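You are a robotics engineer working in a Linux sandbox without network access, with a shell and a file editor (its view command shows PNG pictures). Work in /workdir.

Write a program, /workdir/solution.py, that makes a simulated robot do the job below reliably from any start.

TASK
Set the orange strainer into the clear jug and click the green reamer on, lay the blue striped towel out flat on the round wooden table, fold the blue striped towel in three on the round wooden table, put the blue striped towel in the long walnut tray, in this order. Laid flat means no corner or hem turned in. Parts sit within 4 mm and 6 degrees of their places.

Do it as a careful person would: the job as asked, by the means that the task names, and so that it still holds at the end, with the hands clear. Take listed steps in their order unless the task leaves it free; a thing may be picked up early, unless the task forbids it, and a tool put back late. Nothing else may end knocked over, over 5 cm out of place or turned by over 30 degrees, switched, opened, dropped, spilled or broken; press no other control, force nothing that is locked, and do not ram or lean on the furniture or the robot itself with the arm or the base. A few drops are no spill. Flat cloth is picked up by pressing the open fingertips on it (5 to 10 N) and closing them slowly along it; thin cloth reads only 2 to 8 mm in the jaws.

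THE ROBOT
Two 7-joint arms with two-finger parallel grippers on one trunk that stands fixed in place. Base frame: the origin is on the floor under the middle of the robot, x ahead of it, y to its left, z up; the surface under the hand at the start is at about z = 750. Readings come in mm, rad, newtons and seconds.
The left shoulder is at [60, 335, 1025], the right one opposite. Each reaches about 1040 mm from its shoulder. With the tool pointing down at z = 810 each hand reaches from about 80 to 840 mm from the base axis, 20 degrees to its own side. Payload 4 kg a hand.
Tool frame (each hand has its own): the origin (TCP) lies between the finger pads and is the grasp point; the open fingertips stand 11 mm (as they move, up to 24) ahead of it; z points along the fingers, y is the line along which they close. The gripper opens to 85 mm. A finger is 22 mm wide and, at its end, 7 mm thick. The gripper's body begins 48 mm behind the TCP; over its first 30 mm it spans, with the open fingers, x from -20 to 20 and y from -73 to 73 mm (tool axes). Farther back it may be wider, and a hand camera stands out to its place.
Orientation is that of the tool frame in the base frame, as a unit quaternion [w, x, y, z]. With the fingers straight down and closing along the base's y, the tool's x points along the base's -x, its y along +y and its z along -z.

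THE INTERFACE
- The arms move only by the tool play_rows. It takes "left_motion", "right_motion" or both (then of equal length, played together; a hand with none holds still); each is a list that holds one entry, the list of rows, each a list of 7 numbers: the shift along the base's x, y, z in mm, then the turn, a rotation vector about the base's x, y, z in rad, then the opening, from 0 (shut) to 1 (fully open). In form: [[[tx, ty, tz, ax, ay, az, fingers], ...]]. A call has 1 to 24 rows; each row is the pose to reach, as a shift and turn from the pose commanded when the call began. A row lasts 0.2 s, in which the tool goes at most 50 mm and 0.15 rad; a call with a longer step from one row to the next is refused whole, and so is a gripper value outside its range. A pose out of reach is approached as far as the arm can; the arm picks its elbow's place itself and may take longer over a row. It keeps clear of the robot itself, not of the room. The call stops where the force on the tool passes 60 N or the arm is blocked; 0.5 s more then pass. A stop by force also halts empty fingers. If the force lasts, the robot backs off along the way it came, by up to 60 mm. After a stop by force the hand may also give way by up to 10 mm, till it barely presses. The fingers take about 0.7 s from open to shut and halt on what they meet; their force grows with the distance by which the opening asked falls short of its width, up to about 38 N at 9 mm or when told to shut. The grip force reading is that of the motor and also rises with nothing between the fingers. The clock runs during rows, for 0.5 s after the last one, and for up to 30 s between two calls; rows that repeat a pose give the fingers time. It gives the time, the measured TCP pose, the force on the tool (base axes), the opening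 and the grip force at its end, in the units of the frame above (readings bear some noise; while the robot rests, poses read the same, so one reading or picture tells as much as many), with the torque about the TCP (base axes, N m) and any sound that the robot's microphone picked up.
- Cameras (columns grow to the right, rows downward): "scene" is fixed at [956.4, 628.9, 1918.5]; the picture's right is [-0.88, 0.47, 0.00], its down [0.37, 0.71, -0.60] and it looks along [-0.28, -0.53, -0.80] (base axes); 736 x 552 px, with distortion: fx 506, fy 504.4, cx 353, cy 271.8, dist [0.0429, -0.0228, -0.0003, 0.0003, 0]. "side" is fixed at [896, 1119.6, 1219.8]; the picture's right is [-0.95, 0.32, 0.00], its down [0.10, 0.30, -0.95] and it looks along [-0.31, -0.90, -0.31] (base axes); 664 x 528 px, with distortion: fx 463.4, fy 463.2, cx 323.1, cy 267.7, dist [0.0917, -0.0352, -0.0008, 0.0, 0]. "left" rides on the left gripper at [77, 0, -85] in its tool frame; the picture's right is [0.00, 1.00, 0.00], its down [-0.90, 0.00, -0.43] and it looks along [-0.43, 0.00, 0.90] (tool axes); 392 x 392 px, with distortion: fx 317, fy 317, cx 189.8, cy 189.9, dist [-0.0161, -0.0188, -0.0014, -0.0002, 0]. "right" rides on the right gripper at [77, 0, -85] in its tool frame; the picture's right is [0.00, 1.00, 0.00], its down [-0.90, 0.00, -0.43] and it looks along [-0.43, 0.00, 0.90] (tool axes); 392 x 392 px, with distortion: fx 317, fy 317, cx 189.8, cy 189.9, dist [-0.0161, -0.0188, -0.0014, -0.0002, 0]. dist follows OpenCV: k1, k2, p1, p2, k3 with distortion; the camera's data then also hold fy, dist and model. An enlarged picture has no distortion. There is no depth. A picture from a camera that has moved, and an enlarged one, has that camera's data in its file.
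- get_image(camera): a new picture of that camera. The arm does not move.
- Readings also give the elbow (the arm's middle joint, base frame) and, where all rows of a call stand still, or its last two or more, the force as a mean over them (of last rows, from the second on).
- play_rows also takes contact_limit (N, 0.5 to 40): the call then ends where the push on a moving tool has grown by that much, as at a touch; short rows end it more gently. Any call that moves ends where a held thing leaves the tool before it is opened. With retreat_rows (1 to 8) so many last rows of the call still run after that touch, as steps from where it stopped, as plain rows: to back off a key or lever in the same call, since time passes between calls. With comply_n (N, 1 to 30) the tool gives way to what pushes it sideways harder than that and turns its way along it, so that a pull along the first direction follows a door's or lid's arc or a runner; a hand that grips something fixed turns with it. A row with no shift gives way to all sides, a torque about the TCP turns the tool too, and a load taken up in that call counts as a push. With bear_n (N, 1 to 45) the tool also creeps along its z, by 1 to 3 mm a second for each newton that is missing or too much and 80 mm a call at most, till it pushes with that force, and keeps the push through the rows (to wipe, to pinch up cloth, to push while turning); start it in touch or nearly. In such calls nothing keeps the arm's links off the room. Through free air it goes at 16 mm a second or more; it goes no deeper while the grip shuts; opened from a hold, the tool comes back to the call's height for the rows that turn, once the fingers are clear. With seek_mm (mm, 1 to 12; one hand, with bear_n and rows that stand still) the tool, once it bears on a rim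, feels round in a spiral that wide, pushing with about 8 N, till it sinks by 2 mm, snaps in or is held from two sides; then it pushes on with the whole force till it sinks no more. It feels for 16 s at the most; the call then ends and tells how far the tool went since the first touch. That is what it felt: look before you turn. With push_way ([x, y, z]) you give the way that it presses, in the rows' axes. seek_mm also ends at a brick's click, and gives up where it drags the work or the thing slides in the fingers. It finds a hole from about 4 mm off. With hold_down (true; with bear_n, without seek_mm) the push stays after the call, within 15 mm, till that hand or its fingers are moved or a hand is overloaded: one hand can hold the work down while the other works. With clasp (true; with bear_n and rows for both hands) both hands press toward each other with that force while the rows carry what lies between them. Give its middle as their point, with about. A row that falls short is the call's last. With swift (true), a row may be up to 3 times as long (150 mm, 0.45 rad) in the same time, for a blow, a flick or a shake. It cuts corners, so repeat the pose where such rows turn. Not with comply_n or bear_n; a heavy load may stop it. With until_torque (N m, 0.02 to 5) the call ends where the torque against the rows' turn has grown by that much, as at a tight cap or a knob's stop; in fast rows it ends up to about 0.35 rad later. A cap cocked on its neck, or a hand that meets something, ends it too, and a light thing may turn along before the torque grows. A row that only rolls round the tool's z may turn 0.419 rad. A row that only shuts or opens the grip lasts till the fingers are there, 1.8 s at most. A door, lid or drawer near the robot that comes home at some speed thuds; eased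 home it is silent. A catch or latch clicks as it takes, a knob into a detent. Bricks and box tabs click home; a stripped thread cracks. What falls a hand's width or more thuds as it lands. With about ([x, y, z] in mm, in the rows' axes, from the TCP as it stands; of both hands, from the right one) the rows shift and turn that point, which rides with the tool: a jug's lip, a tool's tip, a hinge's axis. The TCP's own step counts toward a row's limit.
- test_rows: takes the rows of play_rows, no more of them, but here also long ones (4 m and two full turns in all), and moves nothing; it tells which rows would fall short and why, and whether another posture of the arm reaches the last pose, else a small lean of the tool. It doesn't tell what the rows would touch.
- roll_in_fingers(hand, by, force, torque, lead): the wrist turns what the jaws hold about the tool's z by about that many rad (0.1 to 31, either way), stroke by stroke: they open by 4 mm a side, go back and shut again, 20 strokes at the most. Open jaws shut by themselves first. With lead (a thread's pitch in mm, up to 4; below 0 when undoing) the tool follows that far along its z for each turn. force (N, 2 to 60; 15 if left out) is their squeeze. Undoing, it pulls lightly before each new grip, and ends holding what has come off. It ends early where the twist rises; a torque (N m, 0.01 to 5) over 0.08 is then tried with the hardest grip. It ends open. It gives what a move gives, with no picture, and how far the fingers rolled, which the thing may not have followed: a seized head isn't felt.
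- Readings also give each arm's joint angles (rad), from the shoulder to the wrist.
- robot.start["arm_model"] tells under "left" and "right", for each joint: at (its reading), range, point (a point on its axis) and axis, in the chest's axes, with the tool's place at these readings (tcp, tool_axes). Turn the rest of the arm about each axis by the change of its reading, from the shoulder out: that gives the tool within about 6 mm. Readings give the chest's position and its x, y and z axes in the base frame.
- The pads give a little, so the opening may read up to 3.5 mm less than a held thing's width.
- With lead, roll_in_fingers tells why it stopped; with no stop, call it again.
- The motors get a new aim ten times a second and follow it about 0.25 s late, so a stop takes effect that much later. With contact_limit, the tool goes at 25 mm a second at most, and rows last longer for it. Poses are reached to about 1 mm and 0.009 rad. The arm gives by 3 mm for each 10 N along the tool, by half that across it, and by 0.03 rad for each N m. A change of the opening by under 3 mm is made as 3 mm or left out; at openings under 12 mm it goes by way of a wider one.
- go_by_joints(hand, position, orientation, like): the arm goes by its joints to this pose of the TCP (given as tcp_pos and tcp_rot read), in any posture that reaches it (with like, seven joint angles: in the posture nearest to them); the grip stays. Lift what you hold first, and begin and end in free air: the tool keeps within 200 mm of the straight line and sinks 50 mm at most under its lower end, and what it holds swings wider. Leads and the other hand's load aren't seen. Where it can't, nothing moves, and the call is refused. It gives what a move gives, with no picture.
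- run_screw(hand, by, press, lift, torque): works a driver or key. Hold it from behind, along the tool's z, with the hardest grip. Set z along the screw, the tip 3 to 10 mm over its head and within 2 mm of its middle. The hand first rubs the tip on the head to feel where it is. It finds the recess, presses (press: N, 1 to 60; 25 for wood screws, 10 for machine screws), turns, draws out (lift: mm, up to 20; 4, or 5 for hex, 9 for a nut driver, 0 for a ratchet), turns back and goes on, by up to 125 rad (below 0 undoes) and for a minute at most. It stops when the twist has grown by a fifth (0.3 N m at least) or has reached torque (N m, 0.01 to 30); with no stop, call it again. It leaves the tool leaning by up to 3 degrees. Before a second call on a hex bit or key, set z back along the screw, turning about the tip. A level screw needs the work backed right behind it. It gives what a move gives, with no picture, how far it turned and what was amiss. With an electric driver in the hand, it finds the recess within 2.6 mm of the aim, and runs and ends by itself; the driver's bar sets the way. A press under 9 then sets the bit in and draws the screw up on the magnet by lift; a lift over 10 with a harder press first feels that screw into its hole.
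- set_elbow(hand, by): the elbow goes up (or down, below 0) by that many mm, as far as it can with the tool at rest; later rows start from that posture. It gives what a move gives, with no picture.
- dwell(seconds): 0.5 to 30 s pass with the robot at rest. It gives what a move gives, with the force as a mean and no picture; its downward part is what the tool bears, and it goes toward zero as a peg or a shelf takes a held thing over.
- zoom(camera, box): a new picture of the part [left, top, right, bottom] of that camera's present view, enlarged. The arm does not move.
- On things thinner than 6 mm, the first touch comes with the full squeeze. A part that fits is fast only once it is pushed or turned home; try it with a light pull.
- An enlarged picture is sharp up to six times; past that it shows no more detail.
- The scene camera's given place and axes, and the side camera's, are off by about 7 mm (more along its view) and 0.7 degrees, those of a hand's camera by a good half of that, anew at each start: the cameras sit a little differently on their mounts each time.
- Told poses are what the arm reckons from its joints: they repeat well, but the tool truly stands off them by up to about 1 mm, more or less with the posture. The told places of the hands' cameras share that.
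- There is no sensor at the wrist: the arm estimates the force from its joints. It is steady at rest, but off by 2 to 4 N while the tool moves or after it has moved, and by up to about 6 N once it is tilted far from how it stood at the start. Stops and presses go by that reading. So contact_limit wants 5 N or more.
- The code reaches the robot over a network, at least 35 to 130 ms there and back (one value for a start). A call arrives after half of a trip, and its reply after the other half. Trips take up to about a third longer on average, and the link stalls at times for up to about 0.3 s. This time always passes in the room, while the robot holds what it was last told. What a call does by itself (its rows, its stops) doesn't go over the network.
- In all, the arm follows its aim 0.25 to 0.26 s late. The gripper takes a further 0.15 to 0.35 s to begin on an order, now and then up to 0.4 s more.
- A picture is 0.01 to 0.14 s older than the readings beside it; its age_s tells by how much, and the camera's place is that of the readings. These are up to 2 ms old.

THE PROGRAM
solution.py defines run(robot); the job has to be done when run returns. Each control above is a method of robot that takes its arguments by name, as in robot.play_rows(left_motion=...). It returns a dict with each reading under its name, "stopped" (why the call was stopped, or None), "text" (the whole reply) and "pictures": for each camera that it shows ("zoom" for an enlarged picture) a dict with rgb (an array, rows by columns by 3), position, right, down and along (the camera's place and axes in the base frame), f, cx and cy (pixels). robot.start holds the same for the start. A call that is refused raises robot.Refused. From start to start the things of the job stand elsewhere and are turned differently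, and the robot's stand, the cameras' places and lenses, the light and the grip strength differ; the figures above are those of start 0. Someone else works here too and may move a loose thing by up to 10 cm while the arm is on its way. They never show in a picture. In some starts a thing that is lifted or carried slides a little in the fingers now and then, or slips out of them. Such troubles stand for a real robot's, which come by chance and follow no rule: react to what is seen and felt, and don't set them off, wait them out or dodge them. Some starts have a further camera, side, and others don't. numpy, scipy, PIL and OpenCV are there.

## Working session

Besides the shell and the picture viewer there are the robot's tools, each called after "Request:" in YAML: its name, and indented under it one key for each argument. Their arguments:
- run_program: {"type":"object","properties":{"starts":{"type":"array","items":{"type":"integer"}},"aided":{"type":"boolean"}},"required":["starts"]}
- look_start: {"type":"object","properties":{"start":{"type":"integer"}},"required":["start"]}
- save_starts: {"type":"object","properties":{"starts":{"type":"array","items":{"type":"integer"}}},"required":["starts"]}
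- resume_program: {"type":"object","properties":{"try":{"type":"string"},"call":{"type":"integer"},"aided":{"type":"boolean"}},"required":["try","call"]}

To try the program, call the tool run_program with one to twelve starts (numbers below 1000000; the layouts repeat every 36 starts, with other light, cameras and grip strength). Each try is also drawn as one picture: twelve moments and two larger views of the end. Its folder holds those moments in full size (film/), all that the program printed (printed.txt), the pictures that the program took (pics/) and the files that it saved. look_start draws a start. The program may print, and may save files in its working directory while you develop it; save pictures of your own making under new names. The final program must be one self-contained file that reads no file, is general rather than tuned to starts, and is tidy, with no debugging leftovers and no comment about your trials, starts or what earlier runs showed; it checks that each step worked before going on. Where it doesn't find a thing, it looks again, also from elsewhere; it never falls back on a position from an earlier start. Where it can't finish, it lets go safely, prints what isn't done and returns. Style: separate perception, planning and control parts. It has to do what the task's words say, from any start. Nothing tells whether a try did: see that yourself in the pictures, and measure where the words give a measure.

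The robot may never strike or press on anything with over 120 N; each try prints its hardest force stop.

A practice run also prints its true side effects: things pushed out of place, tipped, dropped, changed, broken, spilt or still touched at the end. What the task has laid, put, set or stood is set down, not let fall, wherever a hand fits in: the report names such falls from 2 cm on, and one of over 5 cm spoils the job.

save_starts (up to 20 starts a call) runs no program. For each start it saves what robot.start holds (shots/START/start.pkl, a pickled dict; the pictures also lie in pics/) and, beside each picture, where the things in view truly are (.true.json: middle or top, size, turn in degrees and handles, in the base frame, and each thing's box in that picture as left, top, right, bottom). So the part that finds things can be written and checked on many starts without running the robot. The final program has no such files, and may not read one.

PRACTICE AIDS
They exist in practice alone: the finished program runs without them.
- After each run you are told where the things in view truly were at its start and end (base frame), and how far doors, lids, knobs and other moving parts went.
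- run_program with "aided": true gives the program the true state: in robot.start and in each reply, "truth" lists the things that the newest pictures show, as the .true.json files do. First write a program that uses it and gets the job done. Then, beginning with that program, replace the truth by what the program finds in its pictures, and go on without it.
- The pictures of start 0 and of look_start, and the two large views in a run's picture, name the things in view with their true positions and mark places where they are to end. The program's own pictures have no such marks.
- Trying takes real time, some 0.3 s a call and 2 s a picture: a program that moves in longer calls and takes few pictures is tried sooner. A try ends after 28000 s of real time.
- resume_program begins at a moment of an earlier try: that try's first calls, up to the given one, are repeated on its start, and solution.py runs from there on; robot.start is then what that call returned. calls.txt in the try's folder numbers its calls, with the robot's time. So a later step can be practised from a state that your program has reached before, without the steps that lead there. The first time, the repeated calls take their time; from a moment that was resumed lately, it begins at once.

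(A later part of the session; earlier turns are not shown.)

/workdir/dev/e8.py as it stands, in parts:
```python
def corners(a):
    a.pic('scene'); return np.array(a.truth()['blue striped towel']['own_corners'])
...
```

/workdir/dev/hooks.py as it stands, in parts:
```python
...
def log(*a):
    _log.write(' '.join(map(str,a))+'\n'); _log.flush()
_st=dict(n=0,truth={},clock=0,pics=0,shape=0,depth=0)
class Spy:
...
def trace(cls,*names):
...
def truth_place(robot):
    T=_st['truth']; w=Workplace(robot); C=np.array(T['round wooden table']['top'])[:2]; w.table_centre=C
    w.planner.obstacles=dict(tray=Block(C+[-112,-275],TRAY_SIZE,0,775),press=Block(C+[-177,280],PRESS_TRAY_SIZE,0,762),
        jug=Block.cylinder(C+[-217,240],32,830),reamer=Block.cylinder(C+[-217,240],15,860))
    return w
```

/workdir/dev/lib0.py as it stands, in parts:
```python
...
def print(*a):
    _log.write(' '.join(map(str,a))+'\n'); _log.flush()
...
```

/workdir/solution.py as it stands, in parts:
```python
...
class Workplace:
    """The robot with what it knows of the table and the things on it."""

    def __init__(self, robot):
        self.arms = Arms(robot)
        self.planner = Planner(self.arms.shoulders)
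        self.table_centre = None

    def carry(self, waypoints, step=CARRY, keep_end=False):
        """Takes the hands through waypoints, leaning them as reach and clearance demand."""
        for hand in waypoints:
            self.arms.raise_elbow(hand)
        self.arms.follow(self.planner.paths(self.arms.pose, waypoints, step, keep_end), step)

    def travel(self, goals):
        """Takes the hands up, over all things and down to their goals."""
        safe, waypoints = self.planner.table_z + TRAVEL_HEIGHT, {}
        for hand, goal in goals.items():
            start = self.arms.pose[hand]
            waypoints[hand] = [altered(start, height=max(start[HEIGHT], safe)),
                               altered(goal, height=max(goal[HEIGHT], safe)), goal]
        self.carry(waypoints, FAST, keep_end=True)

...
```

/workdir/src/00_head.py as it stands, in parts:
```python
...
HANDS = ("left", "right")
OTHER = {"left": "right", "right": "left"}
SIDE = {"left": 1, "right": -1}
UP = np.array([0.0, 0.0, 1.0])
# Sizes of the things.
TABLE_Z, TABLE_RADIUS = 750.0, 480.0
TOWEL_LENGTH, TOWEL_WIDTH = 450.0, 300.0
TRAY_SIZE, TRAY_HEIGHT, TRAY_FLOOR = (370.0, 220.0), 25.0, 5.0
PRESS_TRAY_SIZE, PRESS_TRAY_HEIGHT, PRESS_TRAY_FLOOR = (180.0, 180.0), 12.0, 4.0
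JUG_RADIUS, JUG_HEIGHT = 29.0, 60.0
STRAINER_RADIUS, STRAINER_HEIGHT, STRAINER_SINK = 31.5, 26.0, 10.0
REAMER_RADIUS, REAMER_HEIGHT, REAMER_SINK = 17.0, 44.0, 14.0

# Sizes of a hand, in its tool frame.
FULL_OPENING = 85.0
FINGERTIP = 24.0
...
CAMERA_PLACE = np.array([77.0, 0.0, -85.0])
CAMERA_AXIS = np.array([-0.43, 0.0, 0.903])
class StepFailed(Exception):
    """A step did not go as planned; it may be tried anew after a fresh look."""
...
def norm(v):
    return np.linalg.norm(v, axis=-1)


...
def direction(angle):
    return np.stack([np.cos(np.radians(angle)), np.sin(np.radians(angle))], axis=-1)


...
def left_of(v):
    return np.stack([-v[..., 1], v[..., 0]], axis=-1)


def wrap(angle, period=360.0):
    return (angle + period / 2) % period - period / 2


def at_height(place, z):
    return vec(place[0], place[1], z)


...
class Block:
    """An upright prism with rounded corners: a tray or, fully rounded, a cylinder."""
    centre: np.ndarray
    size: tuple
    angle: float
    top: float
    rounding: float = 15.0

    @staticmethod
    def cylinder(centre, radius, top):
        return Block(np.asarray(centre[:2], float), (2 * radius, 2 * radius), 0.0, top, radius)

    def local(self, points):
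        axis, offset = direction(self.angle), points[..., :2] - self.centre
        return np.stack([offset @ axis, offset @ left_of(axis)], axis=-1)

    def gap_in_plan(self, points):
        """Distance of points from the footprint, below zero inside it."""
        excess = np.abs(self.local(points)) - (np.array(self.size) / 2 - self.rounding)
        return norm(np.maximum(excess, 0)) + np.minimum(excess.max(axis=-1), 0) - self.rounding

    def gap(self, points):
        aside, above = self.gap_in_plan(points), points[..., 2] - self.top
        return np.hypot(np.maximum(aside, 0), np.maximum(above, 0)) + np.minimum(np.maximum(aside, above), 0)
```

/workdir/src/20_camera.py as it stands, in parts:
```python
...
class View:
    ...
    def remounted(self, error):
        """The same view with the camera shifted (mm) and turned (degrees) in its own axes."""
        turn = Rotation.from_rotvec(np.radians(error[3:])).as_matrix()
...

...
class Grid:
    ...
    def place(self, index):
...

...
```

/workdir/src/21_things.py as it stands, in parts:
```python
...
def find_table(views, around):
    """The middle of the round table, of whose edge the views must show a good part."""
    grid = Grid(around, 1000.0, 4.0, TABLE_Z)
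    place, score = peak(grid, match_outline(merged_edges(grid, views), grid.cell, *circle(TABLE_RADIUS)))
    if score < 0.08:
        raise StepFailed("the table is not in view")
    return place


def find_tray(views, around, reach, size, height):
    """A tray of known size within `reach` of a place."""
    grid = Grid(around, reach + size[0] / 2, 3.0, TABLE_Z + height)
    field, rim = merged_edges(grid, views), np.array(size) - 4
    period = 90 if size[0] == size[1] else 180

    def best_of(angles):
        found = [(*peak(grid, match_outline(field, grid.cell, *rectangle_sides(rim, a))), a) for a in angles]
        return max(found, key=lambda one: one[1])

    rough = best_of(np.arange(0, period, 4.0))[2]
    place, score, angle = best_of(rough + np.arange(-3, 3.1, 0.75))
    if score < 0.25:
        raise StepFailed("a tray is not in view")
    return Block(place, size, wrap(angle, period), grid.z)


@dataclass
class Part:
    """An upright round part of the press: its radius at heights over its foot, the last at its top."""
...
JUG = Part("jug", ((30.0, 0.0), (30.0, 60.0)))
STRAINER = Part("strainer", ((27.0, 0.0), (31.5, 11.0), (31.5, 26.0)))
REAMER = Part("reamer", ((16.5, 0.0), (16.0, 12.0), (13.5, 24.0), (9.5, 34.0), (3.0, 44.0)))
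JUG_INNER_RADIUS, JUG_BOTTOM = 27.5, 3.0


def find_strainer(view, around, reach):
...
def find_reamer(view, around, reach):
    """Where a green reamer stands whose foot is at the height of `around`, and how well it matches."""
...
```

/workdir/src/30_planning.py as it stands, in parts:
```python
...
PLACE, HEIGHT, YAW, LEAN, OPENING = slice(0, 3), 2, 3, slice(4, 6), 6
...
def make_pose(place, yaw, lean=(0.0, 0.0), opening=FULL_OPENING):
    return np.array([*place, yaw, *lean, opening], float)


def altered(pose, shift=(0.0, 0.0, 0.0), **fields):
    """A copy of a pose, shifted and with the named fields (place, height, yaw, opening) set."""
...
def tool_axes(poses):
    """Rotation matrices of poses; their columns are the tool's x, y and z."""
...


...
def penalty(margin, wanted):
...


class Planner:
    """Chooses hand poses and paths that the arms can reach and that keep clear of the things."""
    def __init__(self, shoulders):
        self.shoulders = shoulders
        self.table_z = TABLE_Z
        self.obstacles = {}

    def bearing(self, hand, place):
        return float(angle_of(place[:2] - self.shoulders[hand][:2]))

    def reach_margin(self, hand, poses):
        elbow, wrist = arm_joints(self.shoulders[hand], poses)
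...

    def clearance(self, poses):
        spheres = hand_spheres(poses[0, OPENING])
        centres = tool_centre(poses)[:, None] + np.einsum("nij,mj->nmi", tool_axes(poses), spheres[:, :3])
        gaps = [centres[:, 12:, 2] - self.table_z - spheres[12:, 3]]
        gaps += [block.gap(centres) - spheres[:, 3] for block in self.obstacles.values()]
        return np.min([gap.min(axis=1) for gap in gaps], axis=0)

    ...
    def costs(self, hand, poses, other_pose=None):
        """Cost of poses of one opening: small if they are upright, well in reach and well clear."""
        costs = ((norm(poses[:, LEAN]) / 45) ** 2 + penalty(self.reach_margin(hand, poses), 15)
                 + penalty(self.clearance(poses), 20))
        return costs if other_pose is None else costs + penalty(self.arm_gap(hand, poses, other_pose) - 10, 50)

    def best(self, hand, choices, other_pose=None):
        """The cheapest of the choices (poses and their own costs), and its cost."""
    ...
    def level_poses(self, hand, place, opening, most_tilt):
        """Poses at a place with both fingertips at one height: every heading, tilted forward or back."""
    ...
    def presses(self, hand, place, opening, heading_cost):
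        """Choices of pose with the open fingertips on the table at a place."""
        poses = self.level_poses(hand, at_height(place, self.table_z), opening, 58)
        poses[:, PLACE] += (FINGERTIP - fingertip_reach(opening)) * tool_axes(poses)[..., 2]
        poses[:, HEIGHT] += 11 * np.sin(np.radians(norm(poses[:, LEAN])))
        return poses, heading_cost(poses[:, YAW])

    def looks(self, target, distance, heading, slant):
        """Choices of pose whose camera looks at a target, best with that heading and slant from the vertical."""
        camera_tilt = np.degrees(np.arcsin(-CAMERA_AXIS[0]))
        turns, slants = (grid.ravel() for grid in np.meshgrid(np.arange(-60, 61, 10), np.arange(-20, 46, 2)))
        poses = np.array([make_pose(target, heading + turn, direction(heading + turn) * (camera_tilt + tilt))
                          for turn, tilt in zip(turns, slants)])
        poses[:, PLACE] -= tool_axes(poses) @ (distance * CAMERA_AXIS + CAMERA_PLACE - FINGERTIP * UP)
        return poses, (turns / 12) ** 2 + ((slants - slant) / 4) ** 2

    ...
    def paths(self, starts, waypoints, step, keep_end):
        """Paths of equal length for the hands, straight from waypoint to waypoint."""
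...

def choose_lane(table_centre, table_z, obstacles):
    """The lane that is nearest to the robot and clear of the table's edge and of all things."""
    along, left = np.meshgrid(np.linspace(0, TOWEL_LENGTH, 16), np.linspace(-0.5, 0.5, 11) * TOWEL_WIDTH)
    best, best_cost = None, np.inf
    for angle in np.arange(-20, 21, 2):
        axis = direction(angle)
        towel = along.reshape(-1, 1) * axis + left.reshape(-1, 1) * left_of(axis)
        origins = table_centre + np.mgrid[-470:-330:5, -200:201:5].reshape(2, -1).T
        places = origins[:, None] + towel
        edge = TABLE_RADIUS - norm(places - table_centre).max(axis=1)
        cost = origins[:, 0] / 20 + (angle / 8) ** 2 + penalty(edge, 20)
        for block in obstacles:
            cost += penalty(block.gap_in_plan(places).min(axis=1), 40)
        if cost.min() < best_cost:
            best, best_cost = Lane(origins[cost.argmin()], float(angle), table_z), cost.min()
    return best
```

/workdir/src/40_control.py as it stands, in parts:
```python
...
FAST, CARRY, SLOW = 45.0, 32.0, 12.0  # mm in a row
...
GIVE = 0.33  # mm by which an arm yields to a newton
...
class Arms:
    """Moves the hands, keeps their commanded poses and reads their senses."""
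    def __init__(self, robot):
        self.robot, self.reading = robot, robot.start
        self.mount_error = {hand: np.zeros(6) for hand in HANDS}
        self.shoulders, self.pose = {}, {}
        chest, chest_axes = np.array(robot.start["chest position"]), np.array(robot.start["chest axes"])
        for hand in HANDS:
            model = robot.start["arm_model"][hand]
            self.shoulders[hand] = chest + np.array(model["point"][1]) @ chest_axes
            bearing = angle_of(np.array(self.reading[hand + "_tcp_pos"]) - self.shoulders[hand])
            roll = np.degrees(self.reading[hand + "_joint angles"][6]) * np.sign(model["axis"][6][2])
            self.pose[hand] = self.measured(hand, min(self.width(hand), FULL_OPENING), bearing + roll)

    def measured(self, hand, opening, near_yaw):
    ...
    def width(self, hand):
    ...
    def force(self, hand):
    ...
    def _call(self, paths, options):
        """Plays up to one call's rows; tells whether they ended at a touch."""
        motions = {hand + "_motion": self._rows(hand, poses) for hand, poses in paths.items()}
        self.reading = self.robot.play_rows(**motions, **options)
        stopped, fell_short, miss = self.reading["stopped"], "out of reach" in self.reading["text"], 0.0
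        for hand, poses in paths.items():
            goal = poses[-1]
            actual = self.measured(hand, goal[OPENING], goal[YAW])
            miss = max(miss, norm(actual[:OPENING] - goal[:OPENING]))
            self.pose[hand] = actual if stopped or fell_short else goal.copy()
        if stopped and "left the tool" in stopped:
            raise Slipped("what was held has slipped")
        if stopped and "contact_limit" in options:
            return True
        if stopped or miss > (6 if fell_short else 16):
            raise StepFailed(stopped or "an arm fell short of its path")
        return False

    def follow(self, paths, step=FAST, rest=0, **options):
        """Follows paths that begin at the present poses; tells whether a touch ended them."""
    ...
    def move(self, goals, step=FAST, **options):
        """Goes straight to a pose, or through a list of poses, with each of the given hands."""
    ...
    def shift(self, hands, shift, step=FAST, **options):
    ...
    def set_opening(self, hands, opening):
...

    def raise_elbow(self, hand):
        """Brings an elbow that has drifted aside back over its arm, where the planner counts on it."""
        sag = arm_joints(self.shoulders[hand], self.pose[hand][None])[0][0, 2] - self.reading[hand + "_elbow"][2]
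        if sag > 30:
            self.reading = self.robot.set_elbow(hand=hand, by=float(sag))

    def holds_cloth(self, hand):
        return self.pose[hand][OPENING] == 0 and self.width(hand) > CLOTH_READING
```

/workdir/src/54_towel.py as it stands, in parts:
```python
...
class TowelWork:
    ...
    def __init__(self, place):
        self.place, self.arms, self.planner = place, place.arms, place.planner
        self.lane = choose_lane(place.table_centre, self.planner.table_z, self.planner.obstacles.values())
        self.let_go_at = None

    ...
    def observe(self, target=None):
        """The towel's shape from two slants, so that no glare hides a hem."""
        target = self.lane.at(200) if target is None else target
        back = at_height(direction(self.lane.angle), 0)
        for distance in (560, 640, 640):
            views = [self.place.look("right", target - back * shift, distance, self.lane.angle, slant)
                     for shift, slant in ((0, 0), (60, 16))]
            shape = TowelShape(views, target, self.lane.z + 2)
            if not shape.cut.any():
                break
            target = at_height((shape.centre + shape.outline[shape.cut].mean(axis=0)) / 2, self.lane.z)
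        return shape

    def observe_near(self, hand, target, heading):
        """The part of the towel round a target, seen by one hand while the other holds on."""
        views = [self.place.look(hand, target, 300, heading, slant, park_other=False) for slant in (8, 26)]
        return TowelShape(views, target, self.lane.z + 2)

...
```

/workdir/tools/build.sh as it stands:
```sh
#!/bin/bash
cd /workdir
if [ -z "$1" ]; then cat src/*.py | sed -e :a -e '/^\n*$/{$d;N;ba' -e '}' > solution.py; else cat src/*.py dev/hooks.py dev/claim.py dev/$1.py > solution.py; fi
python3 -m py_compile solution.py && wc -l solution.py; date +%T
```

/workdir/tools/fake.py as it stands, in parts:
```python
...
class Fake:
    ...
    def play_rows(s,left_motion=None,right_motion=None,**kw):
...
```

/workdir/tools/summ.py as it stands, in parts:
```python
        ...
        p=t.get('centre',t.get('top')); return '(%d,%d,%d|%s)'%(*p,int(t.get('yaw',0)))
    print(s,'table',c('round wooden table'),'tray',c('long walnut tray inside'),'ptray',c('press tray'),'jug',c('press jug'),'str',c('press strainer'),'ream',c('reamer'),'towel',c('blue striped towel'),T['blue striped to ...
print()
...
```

```bash
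cd /workdir && cp -r src /tmp/src_bak1 && python3 - <<'E'
import re
def sub(f,a,b,n=1):
    s=open(f).read(); assert a in s,(f,a); open(f,'w').write(s.replace(a,b) if n==0 else s.replace(a,b,n))
H='src/00_head.py'
sub(H,'''TABLE_Z, TABLE_RADIUS = 750.0, 480.0
TOWEL_LENGTH, TOWEL_WIDTH = 450.0, 300.0
TRAY_SIZE, TRAY_HEIGHT, TRAY_FLOOR = (370.0, 220.0), 25.0, 5.0
PRESS_TRAY_SIZE, PRESS_TRAY_HEIGHT, PRESS_TRAY_FLOOR = (180.0, 180.0), 12.0, 4.0
JUG_RADIUS, JUG_HEIGHT = 29.0, 60.0
STRAINER_RADIUS, STRAINER_HEIGHT, STRAINER_SINK = 31.5, 26.0, 10.0
REAMER_RADIUS, REAMER_HEIGHT, REAMER_SINK = 17.0, 44.0, 14.0
''','''TABLE_Z, TABLE_RADIUS = 750.0, 505.0
TOWEL_LENGTH, TOWEL_WIDTH = 450.0, 300.0
WALNUT_TRAY = dict(size=(370.0, 220.0), height=25.0, wall=5.0)
PRESS_TRAY = dict(size=(180.0, 180.0), height=12.0, wall=4.0)
''')
sub(H,'''    """An upright prism with rounded corners: a tray or, fully rounded, a cylinder."""''','''    """An upright prism with rounded corners. With a wall it is a tray, whose floor is as thick as that wall."""''')
sub(H,'''    rounding: float = 15.0
''','''    rounding: float = 15.0
    wall: float = 0.0
''')
sub(H,'''        aside, above = self.gap_in_plan(points), points[..., 2] - self.top
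''','''        """Distance of points from the prism or, of a tray, from its wall."""
        aside, above = self.gap_in_plan(points), points[..., 2] - self.top
        if self.wall:
            aside = np.maximum(aside, -aside - self.wall)
''')
T='src/21_things.py'
sub(T,'def find_tray(views, around, reach, size, height):','def find_tray(views, around, reach, size, height, wall):')
sub(T,'np.array(size) - 4','np.array(size) - wall')
sub(T,'return Block(place, size, wrap(angle, period), grid.z)','return Block(place, size, wrap(angle, period), grid.z, wall=wall)')
sub(T,'if score < 0.08:','if score < 0.15:')
sub(T,'((16.5, 0.0), (16.0, 12.0), (13.5, 24.0), (9.5, 34.0), (3.0, 44.0))','((15.5, 0.0), (16.8, 12.0), (16.0, 24.0), (12.5, 34.0), (7.0, 41.0), (2.0, 44.0))')
sub(T,'@dataclass\nclass Part','@dataclass(frozen=True)\nclass Part')
sub(T,'''JUG_INNER_RADIUS, JUG_BOTTOM = 27.5, 3.0
''','''JUG_INNER_RADIUS, JUG_BOTTOM = 27.5, 3.0
SINK = {STRAINER: 10.0, REAMER: 14.0}  # how far a part's foot goes below the top of what it sits on
''')
P='src/30_planning.py'
sub(P,'''        self.table_z = TABLE_Z
        self.obstacles = {}
''','''        self.obstacles = {}

    def surface(self, place):
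        """Height of the table, or of the tray's floor, at a place."""
        return TABLE_Z + sum(block.wall for block in self.obstacles.values() if block.gap_in_plan(place) < 0)
''')
sub(P,'''    def clearance(self, poses):
        spheres''','''    def clearances(self, poses):
        """For the table and for each thing, the gaps between it and the hand in poses of one opening."""
        spheres''')
sub(P,'self.table_z - spheres[12:, 3]','TABLE_Z - spheres[12:, 3]')
sub(P,'return np.min([gap.min(axis=1) for gap in gaps], axis=0)','return np.array([gap.min(axis=1) for gap in gaps])')
sub(P,'+ penalty(self.clearance(poses), 20))','+ penalty(self.clearances(poses), 20).sum(axis=0))')
sub(P,'at_height(place, self.table_z), opening, 58)','at_height(place, self.surface(place)), opening, 58)')
sub(P,'''    def looks(self, target, distance, heading, slant):
        """Choices of pose whose camera looks at a target, best with that heading and slant from the vertical."""
        camera_tilt = np.degrees(np.arcsin(-CAMERA_AXIS[0]))
''','''    def looks(self, target, distance, heading, slant, opening):
        """Choices of pose whose camera looks at a target, best with that heading and slant from the vertical.

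        A hand that is not open may hold something, and looks past it with the upper half of its picture.
        """
        camera_tilt = np.degrees(np.arcsin(-CAMERA_AXIS[0])) - 14 * (opening < FULL_OPENING)
        sight = vec(-np.sin(np.radians(camera_tilt)), 0, np.cos(np.radians(camera_tilt)))
''')
sub(P,'direction(heading + turn) * (camera_tilt + tilt))','direction(heading + turn) * (camera_tilt + tilt), opening)')
sub(P,'(distance * CAMERA_AXIS + CAMERA_PLACE','(distance * sight + CAMERA_PLACE')
sub(P,'''    angle: float
    z: float

    def at(self, along, left=0.0, height=0.0):
        axis = direction(self.angle)
        return at_height(self.origin + along * axis + left * left_of(axis), self.z + height)
''','''    angle: float

    @property
    def axis(self):
        return direction(self.angle)

    def at(self, along, left=0.0, height=0.0):
        return at_height(self.origin + along * self.axis + left * left_of(self.axis), TABLE_Z + height)

    def local(self, place):
        return vec(self.axis, left_of(self.axis)) @ (place[:2] - self.origin)
''')
sub(P,'def choose_lane(table_centre, table_z, obstacles):','def choose_lane(table_centre, obstacles):')
sub(P,'penalty(edge, 20)','penalty(edge - 25, 20)')
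sub(P,'float(angle), table_z)','float(angle))')
C='src/40_control.py'
sub(C,'''        self.reading = self.robot.play_rows(**motions, **options)
''','''        try:
            self.reading = self.robot.play_rows(**motions, **options)
        except self.robot.Refused as refusal:
            raise StepFailed(f"a move was refused: {refusal}") from refusal
        self.heard_snap |= "snap" in self.reading["text"]
''')
sub(C,'''        self.shoulders, self.pose = {}, {}
''','''        self.heard_snap = False
        self.shoulders, self.pose = {}, {}
''')
sub(C,'''    def raise_elbow(self, hand):''','''    def lower_to_touch(self, hand, goal, newtons):
        """Lowers a hand toward a goal till it bears on something; returns the height at which it would just touch."""
        free = self.force(hand)[2]
        for _ in range(4):
            if not self.move({hand: goal}, step=2, contact_limit=newtons) or self.force(hand)[2] - free > newtons / 2:
                break
        return self.measured(hand, 0, 0)[HEIGHT]

    def raise_elbow(self, hand):''')
E
cat > src/50_base.py <<'E'
# ======================================================================================
# The task
# ======================================================================================

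TRAVEL_HEIGHT = 170.0


def report(failure):
    print(f"Trying anew: {failure}.")


class Workplace:
    """The robot with what it knows of the table and the things on it."""

    def __init__(self, robot):
        self.arms = Arms(robot)
        self.planner = Planner(self.arms.shoulders)
        self.table_centre = None

    def carry(self, waypoints, step=CARRY, keep_end=False):
        """Takes the hands through waypoints, leaning them as reach and clearance demand."""
        for hand in waypoints:
            self.arms.raise_elbow(hand)
        self.arms.follow(self.planner.paths(self.arms.pose, waypoints, step, keep_end), step)

    def travel(self, goals, height=TRAVEL_HEIGHT, step=FAST):
        """Takes the hands up, over all things and down to their goals."""
        safe, waypoints = TABLE_Z + height, {}
        for hand, goal in goals.items():
            start = self.arms.pose[hand]
            waypoints[hand] = [altered(start, height=max(start[HEIGHT], safe)),
                               altered(goal, height=max(goal[HEIGHT], safe)), goal]
        self.carry(waypoints, step, keep_end=True)

    def rest_pose(self, hand):
        shoulder = self.arms.shoulders[hand]
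        return make_pose(shoulder + vec(330, 90 * SIDE[hand], -20), 0.0)

    def rest(self):
        self.travel({hand: self.rest_pose(hand) for hand in HANDS})

    def choose(self, hand, choices):
        return self.planner.best(hand, choices, self.arms.pose[OTHER[hand]])[0]

    def look(self, hand, target, distance, heading, slant=0.0):
        """A view of a target; the other hand makes room unless it holds something."""
        other, goals = OTHER[hand], {}
        if not self.arms.holds(other) and norm(self.arms.pose[other] - self.rest_pose(other)) > 10:
            goals[other] = self.rest_pose(other)
        holding = self.arms.holds(hand)
        choices = self.planner.looks(target, distance, heading, slant, 0.0 if holding else FULL_OPENING)
        goals[hand] = self.planner.best(hand, choices, goals.get(other, self.arms.pose[other]))[0]
        self.travel(goals, *((0.0, CARRY) if holding else ()))
        return self.arms.view(hand)

    def survey(self):
        """Finds the table and its two trays, from ever more places till all are found."""
        views = []
        for ahead, lefts in ((600, (60, -240, -540)), (800, (-560, -200, 160)), (420, (300, -50, -400))):
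            for target in (vec(ahead, left, TABLE_Z) for left in lefts):
                views.append(self.look("right", target, 620, 0.7 * self.planner.bearing("right", target)))
            try:
                self.table_centre = find_table(views, vec(700, 0))
                for name, tray in (("press tray", PRESS_TRAY), ("walnut tray", WALNUT_TRAY)):
                    self.planner.obstacles[name] = find_tray(views, self.table_centre, 450, **tray)
                return
            except StepFailed as failure:
                report(failure)
        raise StepFailed("the table with its two trays was not found")

    def relocate_tray(self, name, kind):
        """Looks where a tray is by now."""
        for distance, slant in ((480, 0), (620, 12), (620, 24)):
            known = at_height(self.planner.obstacles[name].centre, TABLE_Z)
            view = self.look("right", known, distance, self.planner.bearing("right", known), slant)
            with suppress(StepFailed):
                self.planner.obstacles[name] = find_tray([view], known, 150, **kind)
                return self.planner.obstacles[name]
        raise StepFailed(f"the {name} was not found")


E
cat > src/52_press.py <<'E'
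GRASP_HEIGHT = {STRAINER: 28.0, REAMER: 31.0}  # of the TCP over a part's foot
GRASP_OPENING = {STRAINER: FULL_OPENING, REAMER: 54.0}
BASE_OF = {STRAINER: JUG, REAMER: STRAINER}
FINDERS = {JUG: (find_jug, 0.33), STRAINER: (find_strainer, 0.4), REAMER: (find_reamer, 0.7)}


class PressWork:
    """Assembles the citrus press with the right hand."""

    def __init__(self, place):
        self.place, self.arms, self.planner = place, place.arms, place.planner
        self.feet = {}
        self.held, self.held_tilt = None, 0.0
        self.clicked = False

    # ---------------------------------------------------------------- looking

    def tray_middle(self):
        middle = self.planner.obstacles["press tray"].centre
        return at_height(middle, self.planner.surface(middle))

    def calibrate(self):
        """Works out how the hand's camera is mounted, from the parts as seen with the hand turned three ways."""
        target = self.tray_middle()
        bearing = self.planner.bearing("right", target)
        for distance in (270, 300, 340, 400):
            views = [self.place.look("right", target + 30 * UP, distance, bearing + turn) for turn in (-55, 55, 0)]
            sightings = []
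            for part, (find, least) in FINDERS.items():
                found = [find(view, target, 150) for view in views]
                if min(score for _, score in found) > least:
                    level = 15.0 if part is REAMER else part.height
                    sightings.append([(view, foot + level * UP) for view, (foot, _) in zip(views, found)])
            if len(sightings) >= 2:
                error, misfit = fit_mount(sightings)
                if misfit < 1.0:
                    self.arms.mount_error["right"] = error
                    self.note_parts(views[-1].remounted(error), target)
                    return
        raise StepFailed("the parts of the press were not seen well enough")

    def seat_of(self, part):
        base = BASE_OF[part]
        return self.feet[base] + (base.height - SINK[part]) * UP

    def is_on(self, part):
        return part in self.feet and self.feet[part][2] > TABLE_Z + 30

    def note(self, part, foot):
        self.feet[part] = foot
        self.planner.obstacles[part.name] = Block.cylinder(foot, part.radius, foot[2] + part.height)

    def find_standing(self, part, view, around):
        """A part that stands on the tray or on the table, and its score."""
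        find = FINDERS[part][0]
        foot, score = find(view, at_height(around, self.planner.surface(around)), 150)
        if foot[2] != self.planner.surface(foot):
            foot, score = find(view, at_height(foot, self.planner.surface(foot)), 10)
        return foot, score

    def note_parts(self, view, around):
        """Notes where the view shows the parts, on their own or assembled; returns those that it shows."""
        found = {part: self.find_standing(part, view, around) for part in FINDERS if part is not self.held}
        if STRAINER in found:
            rise = (JUG.height - SINK[STRAINER]) * UP
            foot, score = find_strainer(view, self.feet.get(JUG, self.tray_middle()) + rise, 150)
            if score > max(found[STRAINER][1], FINDERS[STRAINER][1]):
                found[STRAINER], found[JUG] = (foot, score), (foot - rise, 1.0)
                if REAMER in found:
                    seat = foot + (STRAINER.height - SINK[REAMER]) * UP
                    foot, score = find_reamer(view, seat, 20)
                    if score > FINDERS[REAMER][1] and norm(foot - seat) < 4:
                        found[REAMER] = (foot, score)
        seen = [part for part, (_, score) in found.items() if score > FINDERS[part][1]]
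        for part in seen:
            self.note(part, found[part][0])
        return seen

    def locate(self, part):
        """The foot of a part, as seen from close above it; follows a part that has been moved."""
        misses = 0
        for _ in range(8):
            known = self.feet.get(part, self.tray_middle())
            distance, turn, slant = ((180, 0, 0), (300, 30, 0), (380, -30, 14), (460, 0, 24))[misses % 4]
            view = self.place.look("right", known + part.height * UP, distance,
                                   self.planner.bearing("right", known) + turn, slant)
            if part not in self.note_parts(view, known):
                misses += 1
            elif misses or norm(self.feet[part] - known) > 12:
                misses = 0
            else:
                return self.feet[part]
        raise StepFailed(f"the {part.name} was not found")

    def sits_true(self, part):
        """Whether a part is on its base and at its proper height: only then it shows at one place from two sides."""
        foot = self.locate(part)
        if not self.is_on(part):
            return False
        view = self.place.look("right", foot + part.height * UP, 200, self.planner.bearing("right", foot), 26)
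        find, least = FINDERS[part]
        again, score = find(view, foot, 20)
        return score > least and norm(again - foot) < 2.5

    # ---------------------------------------------------------------- handling

    def holding_poses(self, part, foot, opening):
        """All poses in which the hand could hold an upright part with its foot at a place."""
        poses = self.planner.level_poses("right", foot + GRASP_HEIGHT[part] * UP, opening, 40)
        poses[:, PLACE] += FINGERTIP * tool_axes(poses)[..., 2]
        return poses

    def take(self, part):
        foot = self.locate(part)
        if BASE_OF[part] not in self.feet:
            self.locate(BASE_OF[part])
            foot = self.locate(part)
        del self.planner.obstacles[part.name]
        poses = self.holding_poses(part, foot, GRASP_OPENING[part])
        seated = poses.copy()
        seated[:, PLACE] += self.seat_of(part) - foot + 25 * UP
        grasp = self.place.choose("right", (poses, penalty(self.planner.reach_margin("right", seated), 25)))
        above = altered(grasp, height=max(grasp[HEIGHT] + 60, self.seat_of(part)[2] + 40))
        self.place.travel({"right": above}, height=0.0)
        self.arms.move({"right": altered(grasp, (0, 0, 35))}, SLOW)
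        if self.arms.lower_to_touch("right", grasp, 8) > grasp[HEIGHT] + 3:
            raise StepFailed(f"the fingers met something beside the {part.name}")
        self.arms.set_opening(["right"], 0.0)
        if abs(self.arms.width("right") - 2 * part.radius) > 5:
            raise StepFailed(f"the hand missed the {part.name}")
        self.held, self.held_tilt = part, grasp[LEAN] @ direction(grasp[YAW])
        self.arms.move({"right": altered(above, opening=0.0)}, 20)

    def pose_holding_at(self, foot):
        """The best pose that has the held part upright with its foot at a place, and room to open the fingers."""
        poses = self.holding_poses(self.held, foot, self.release_opening())
        poses = poses[np.abs(np.sum(poses[:, LEAN] * direction(poses[:, YAW]), axis=1) - self.held_tilt) < 0.5]
        return altered(self.place.choose("right", (poses, ((poses[:, YAW] - self.arms.pose["right"][YAW]) / 60) ** 2)),
                       opening=0.0)

    def release_opening(self):
        return 2 * self.held.radius + 12

    def release(self):
        self.arms.move({"right": altered(self.arms.pose["right"], (0, 0, GIVE * max(self.arms.force("right")[2], 0)))})
        self.arms.set_opening(["right"], self.release_opening())
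        self.held = None
        self.arms.shift(["right"], (0, 0, 55), SLOW)

    def set_on_base(self):
        """Lowers the held part into its base, looking anew each time that it comes to bear too high."""
        part, base = self.held, BASE_OF[self.held]
        for _ in range(3):
            self.locate(base)
            if part is REAMER and not self.is_on(STRAINER):
                raise StepFailed("the strainer is no longer in the jug")
            beneath = {name: self.planner.obstacles.pop(name) for name in {JUG.name, base.name}}
            seated = self.pose_holding_at(self.seat_of(part))
            above = altered(seated, (0, 0, SINK[part] + 14))
            self.place.carry({"right": [altered(above, (0, 0, 15)), above]}, 20, keep_end=True)
            self.planner.obstacles.update(beneath)
            excess = self.arms.lower_to_touch("right", altered(seated, (0, 0, -6)), 6) - seated[HEIGHT]
            if -3.5 < excess < SINK[part] / 2:
                return seated
            self.arms.move({"right": altered(above, (0, 0, 15))}, SLOW)
        raise StepFailed(f"the {part.name} does not go into its place")

    def push_home(self, seated):
        self.arms.heard_snap = False
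        self.arms.move({"right": altered(seated, (0, 0, -12))}, step=1, contact_limit=28)
        self.clicked = self.arms.heard_snap

    def put_back(self):
        """Stands a held part on a free spot of the tray, and takes the hand clear."""
        if self.held and self.arms.holds("right"):
            spots = self.tray_middle() + np.mgrid[-50:51:10, -50:51:10, 0:1].reshape(3, -1).T
            room = np.min([self.planner.obstacles[part.name].gap_in_plan(spots)
                           for part in self.feet if part is not self.held], axis=0)
            spot = spots[room.argmax()]
            pose = self.pose_holding_at(spot)
            self.place.travel({"right": altered(pose, (0, 0, 25))}, height=120.0, step=CARRY)
            self.arms.lower_to_touch("right", altered(pose, (0, 0, -5)), 6)
            self.feet[self.held] = spot
            self.release()
        self.held = None
        pose = self.arms.pose["right"]
        opening = min(self.arms.width("right") + 12, FULL_OPENING)
        self.arms.set_opening(["right"], opening)
        self.arms.move({"right": altered(pose, height=max(pose[HEIGHT], TABLE_Z + 130), opening=opening)}, SLOW)

    # ---------------------------------------------------------------- the steps

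    def seat_strainer(self):
        self.take(STRAINER)
        self.set_on_base()
        self.feet[STRAINER] = self.seat_of(STRAINER)
        self.release()

    def click_reamer(self):
        self.take(REAMER)
        self.push_home(self.set_on_base())
        self.feet[REAMER] = self.seat_of(REAMER)
        self.release()

    def assemble(self):
        self.calibrate()
        for _ in range(8):
            try:
                if not self.is_on(STRAINER):
                    self.seat_strainer()
                if not self.is_on(REAMER) and not self.sits_true(STRAINER):
                    raise StepFailed("the strainer does not sit in the jug")
                if not self.is_on(REAMER):
                    self.click_reamer()
                if not (self.sits_true(REAMER) and self.clicked):
                    raise StepFailed("the reamer is not clicked on")
                return
            except StepFailed as failure:
                report(failure)
                self.put_back()
        raise StepFailed("the press could not be assembled")


E
python3 - <<'E'
def sub(f,a,b,n=1):
    s=open(f).read(); assert a in s,(f,a); open(f,'w').write(s.replace(a,b) if n==0 else s.replace(a,b,n))
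sub('/workdir/src/40_control.py','def holds_cloth(self, hand):','def holds(self, hand):')
W='/workdir/src/54_towel.py'
sub(W,'holds_cloth','holds',0)
sub(W,'self.lane.z','TABLE_Z',0)
sub(W,'direction(self.lane.angle)','self.lane.axis',0)
sub(W,'place.table_centre, self.planner.table_z,','place.table_centre,')
sub(W,', slant, park_other=False)',', slant)')
K='/workdir/dev/hooks.py'
sub(K,"dict(tray=Block(C+[-112,-275],TRAY_SIZE,0,775),press=Block(C+[-177,280],PRESS_TRAY_SIZE,0,762),\n        jug=Block.cylinder(C+[-217,240],32,830),reamer=Block.cylinder(C+[-217,240],15,860))","{'walnut tray':Block(C+[-112,-275],(370.,220.),0,775,wall=5),'press tray':Block(C+[-177,280],(180.,180.),0,762,wall=4),\n        'jug':Block.cylinder(C+[-217,240],32,830),'reamer':Block.cylinder(C+[-217,240],15,860)}")
E
cat >> dev/hooks.py <<'E'
trace(PressWork,'calibrate','take','set_on_base','push_home','put_back','sits_true','release','locate','right_up')
_np=PressWork.note_parts
def _note_parts(self,view,around):
    seen=_np(self,view,around); T=_st['truth']; N={JUG:'press jug',STRAINER:'press strainer',REAMER:'reamer'}
    log('   parts',*['%s %s%s'%(p.name[0],self.feet[p],(' e%s'%(self.feet[p]+UP*p.height/2-T[N[p]]['centre']) if N[p] in T else '')) for p in seen],'|',_st.pop('scores',''))
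    return seen
PressWork.note_parts=_note_parts
def _score(f):
    def g(*a):
        r=f(*a); _st['scores']=_st.get('scores','')+' %s%.2f'%(f.__name__[5],r[1]); return r
    return g
for _p in FINDERS: FINDERS[_p]=(_score(FINDERS[_p][0]),FINDERS[_p][1])
find_strainer=_score(find_strainer); find_reamer=_score(find_reamer)
_fm=fit_mount
def fit_mount(s):
    r=_fm(s); log('   mount',r[0],'%.2f'%r[1],len(s),_st.pop('scores','')); return r
def report(f): log('FAILED',f); print('Trying anew:',f)
E
cat > dev/p1.py <<'E'
def run(robot):
    robot=Spy(robot); w=Workplace(robot); w.survey()
    log('table',w.table_centre,[(k,b.centre-w.table_centre,b.angle) for k,b in w.planner.obstacles.items()])
    PressWork(w).assemble()
E
tools/build.sh p1; cat /tmp/f/t.py
```

```text
1599 solution.py
17:21:39
import sys,time; sys.path[:0]=['/workdir','/workdir/tools']
import solution as S,fake
t=time.time(); rb=fake.Fake(int(sys.argv[1])); S.run(rb); print(rb.t,time.time()-t)
```

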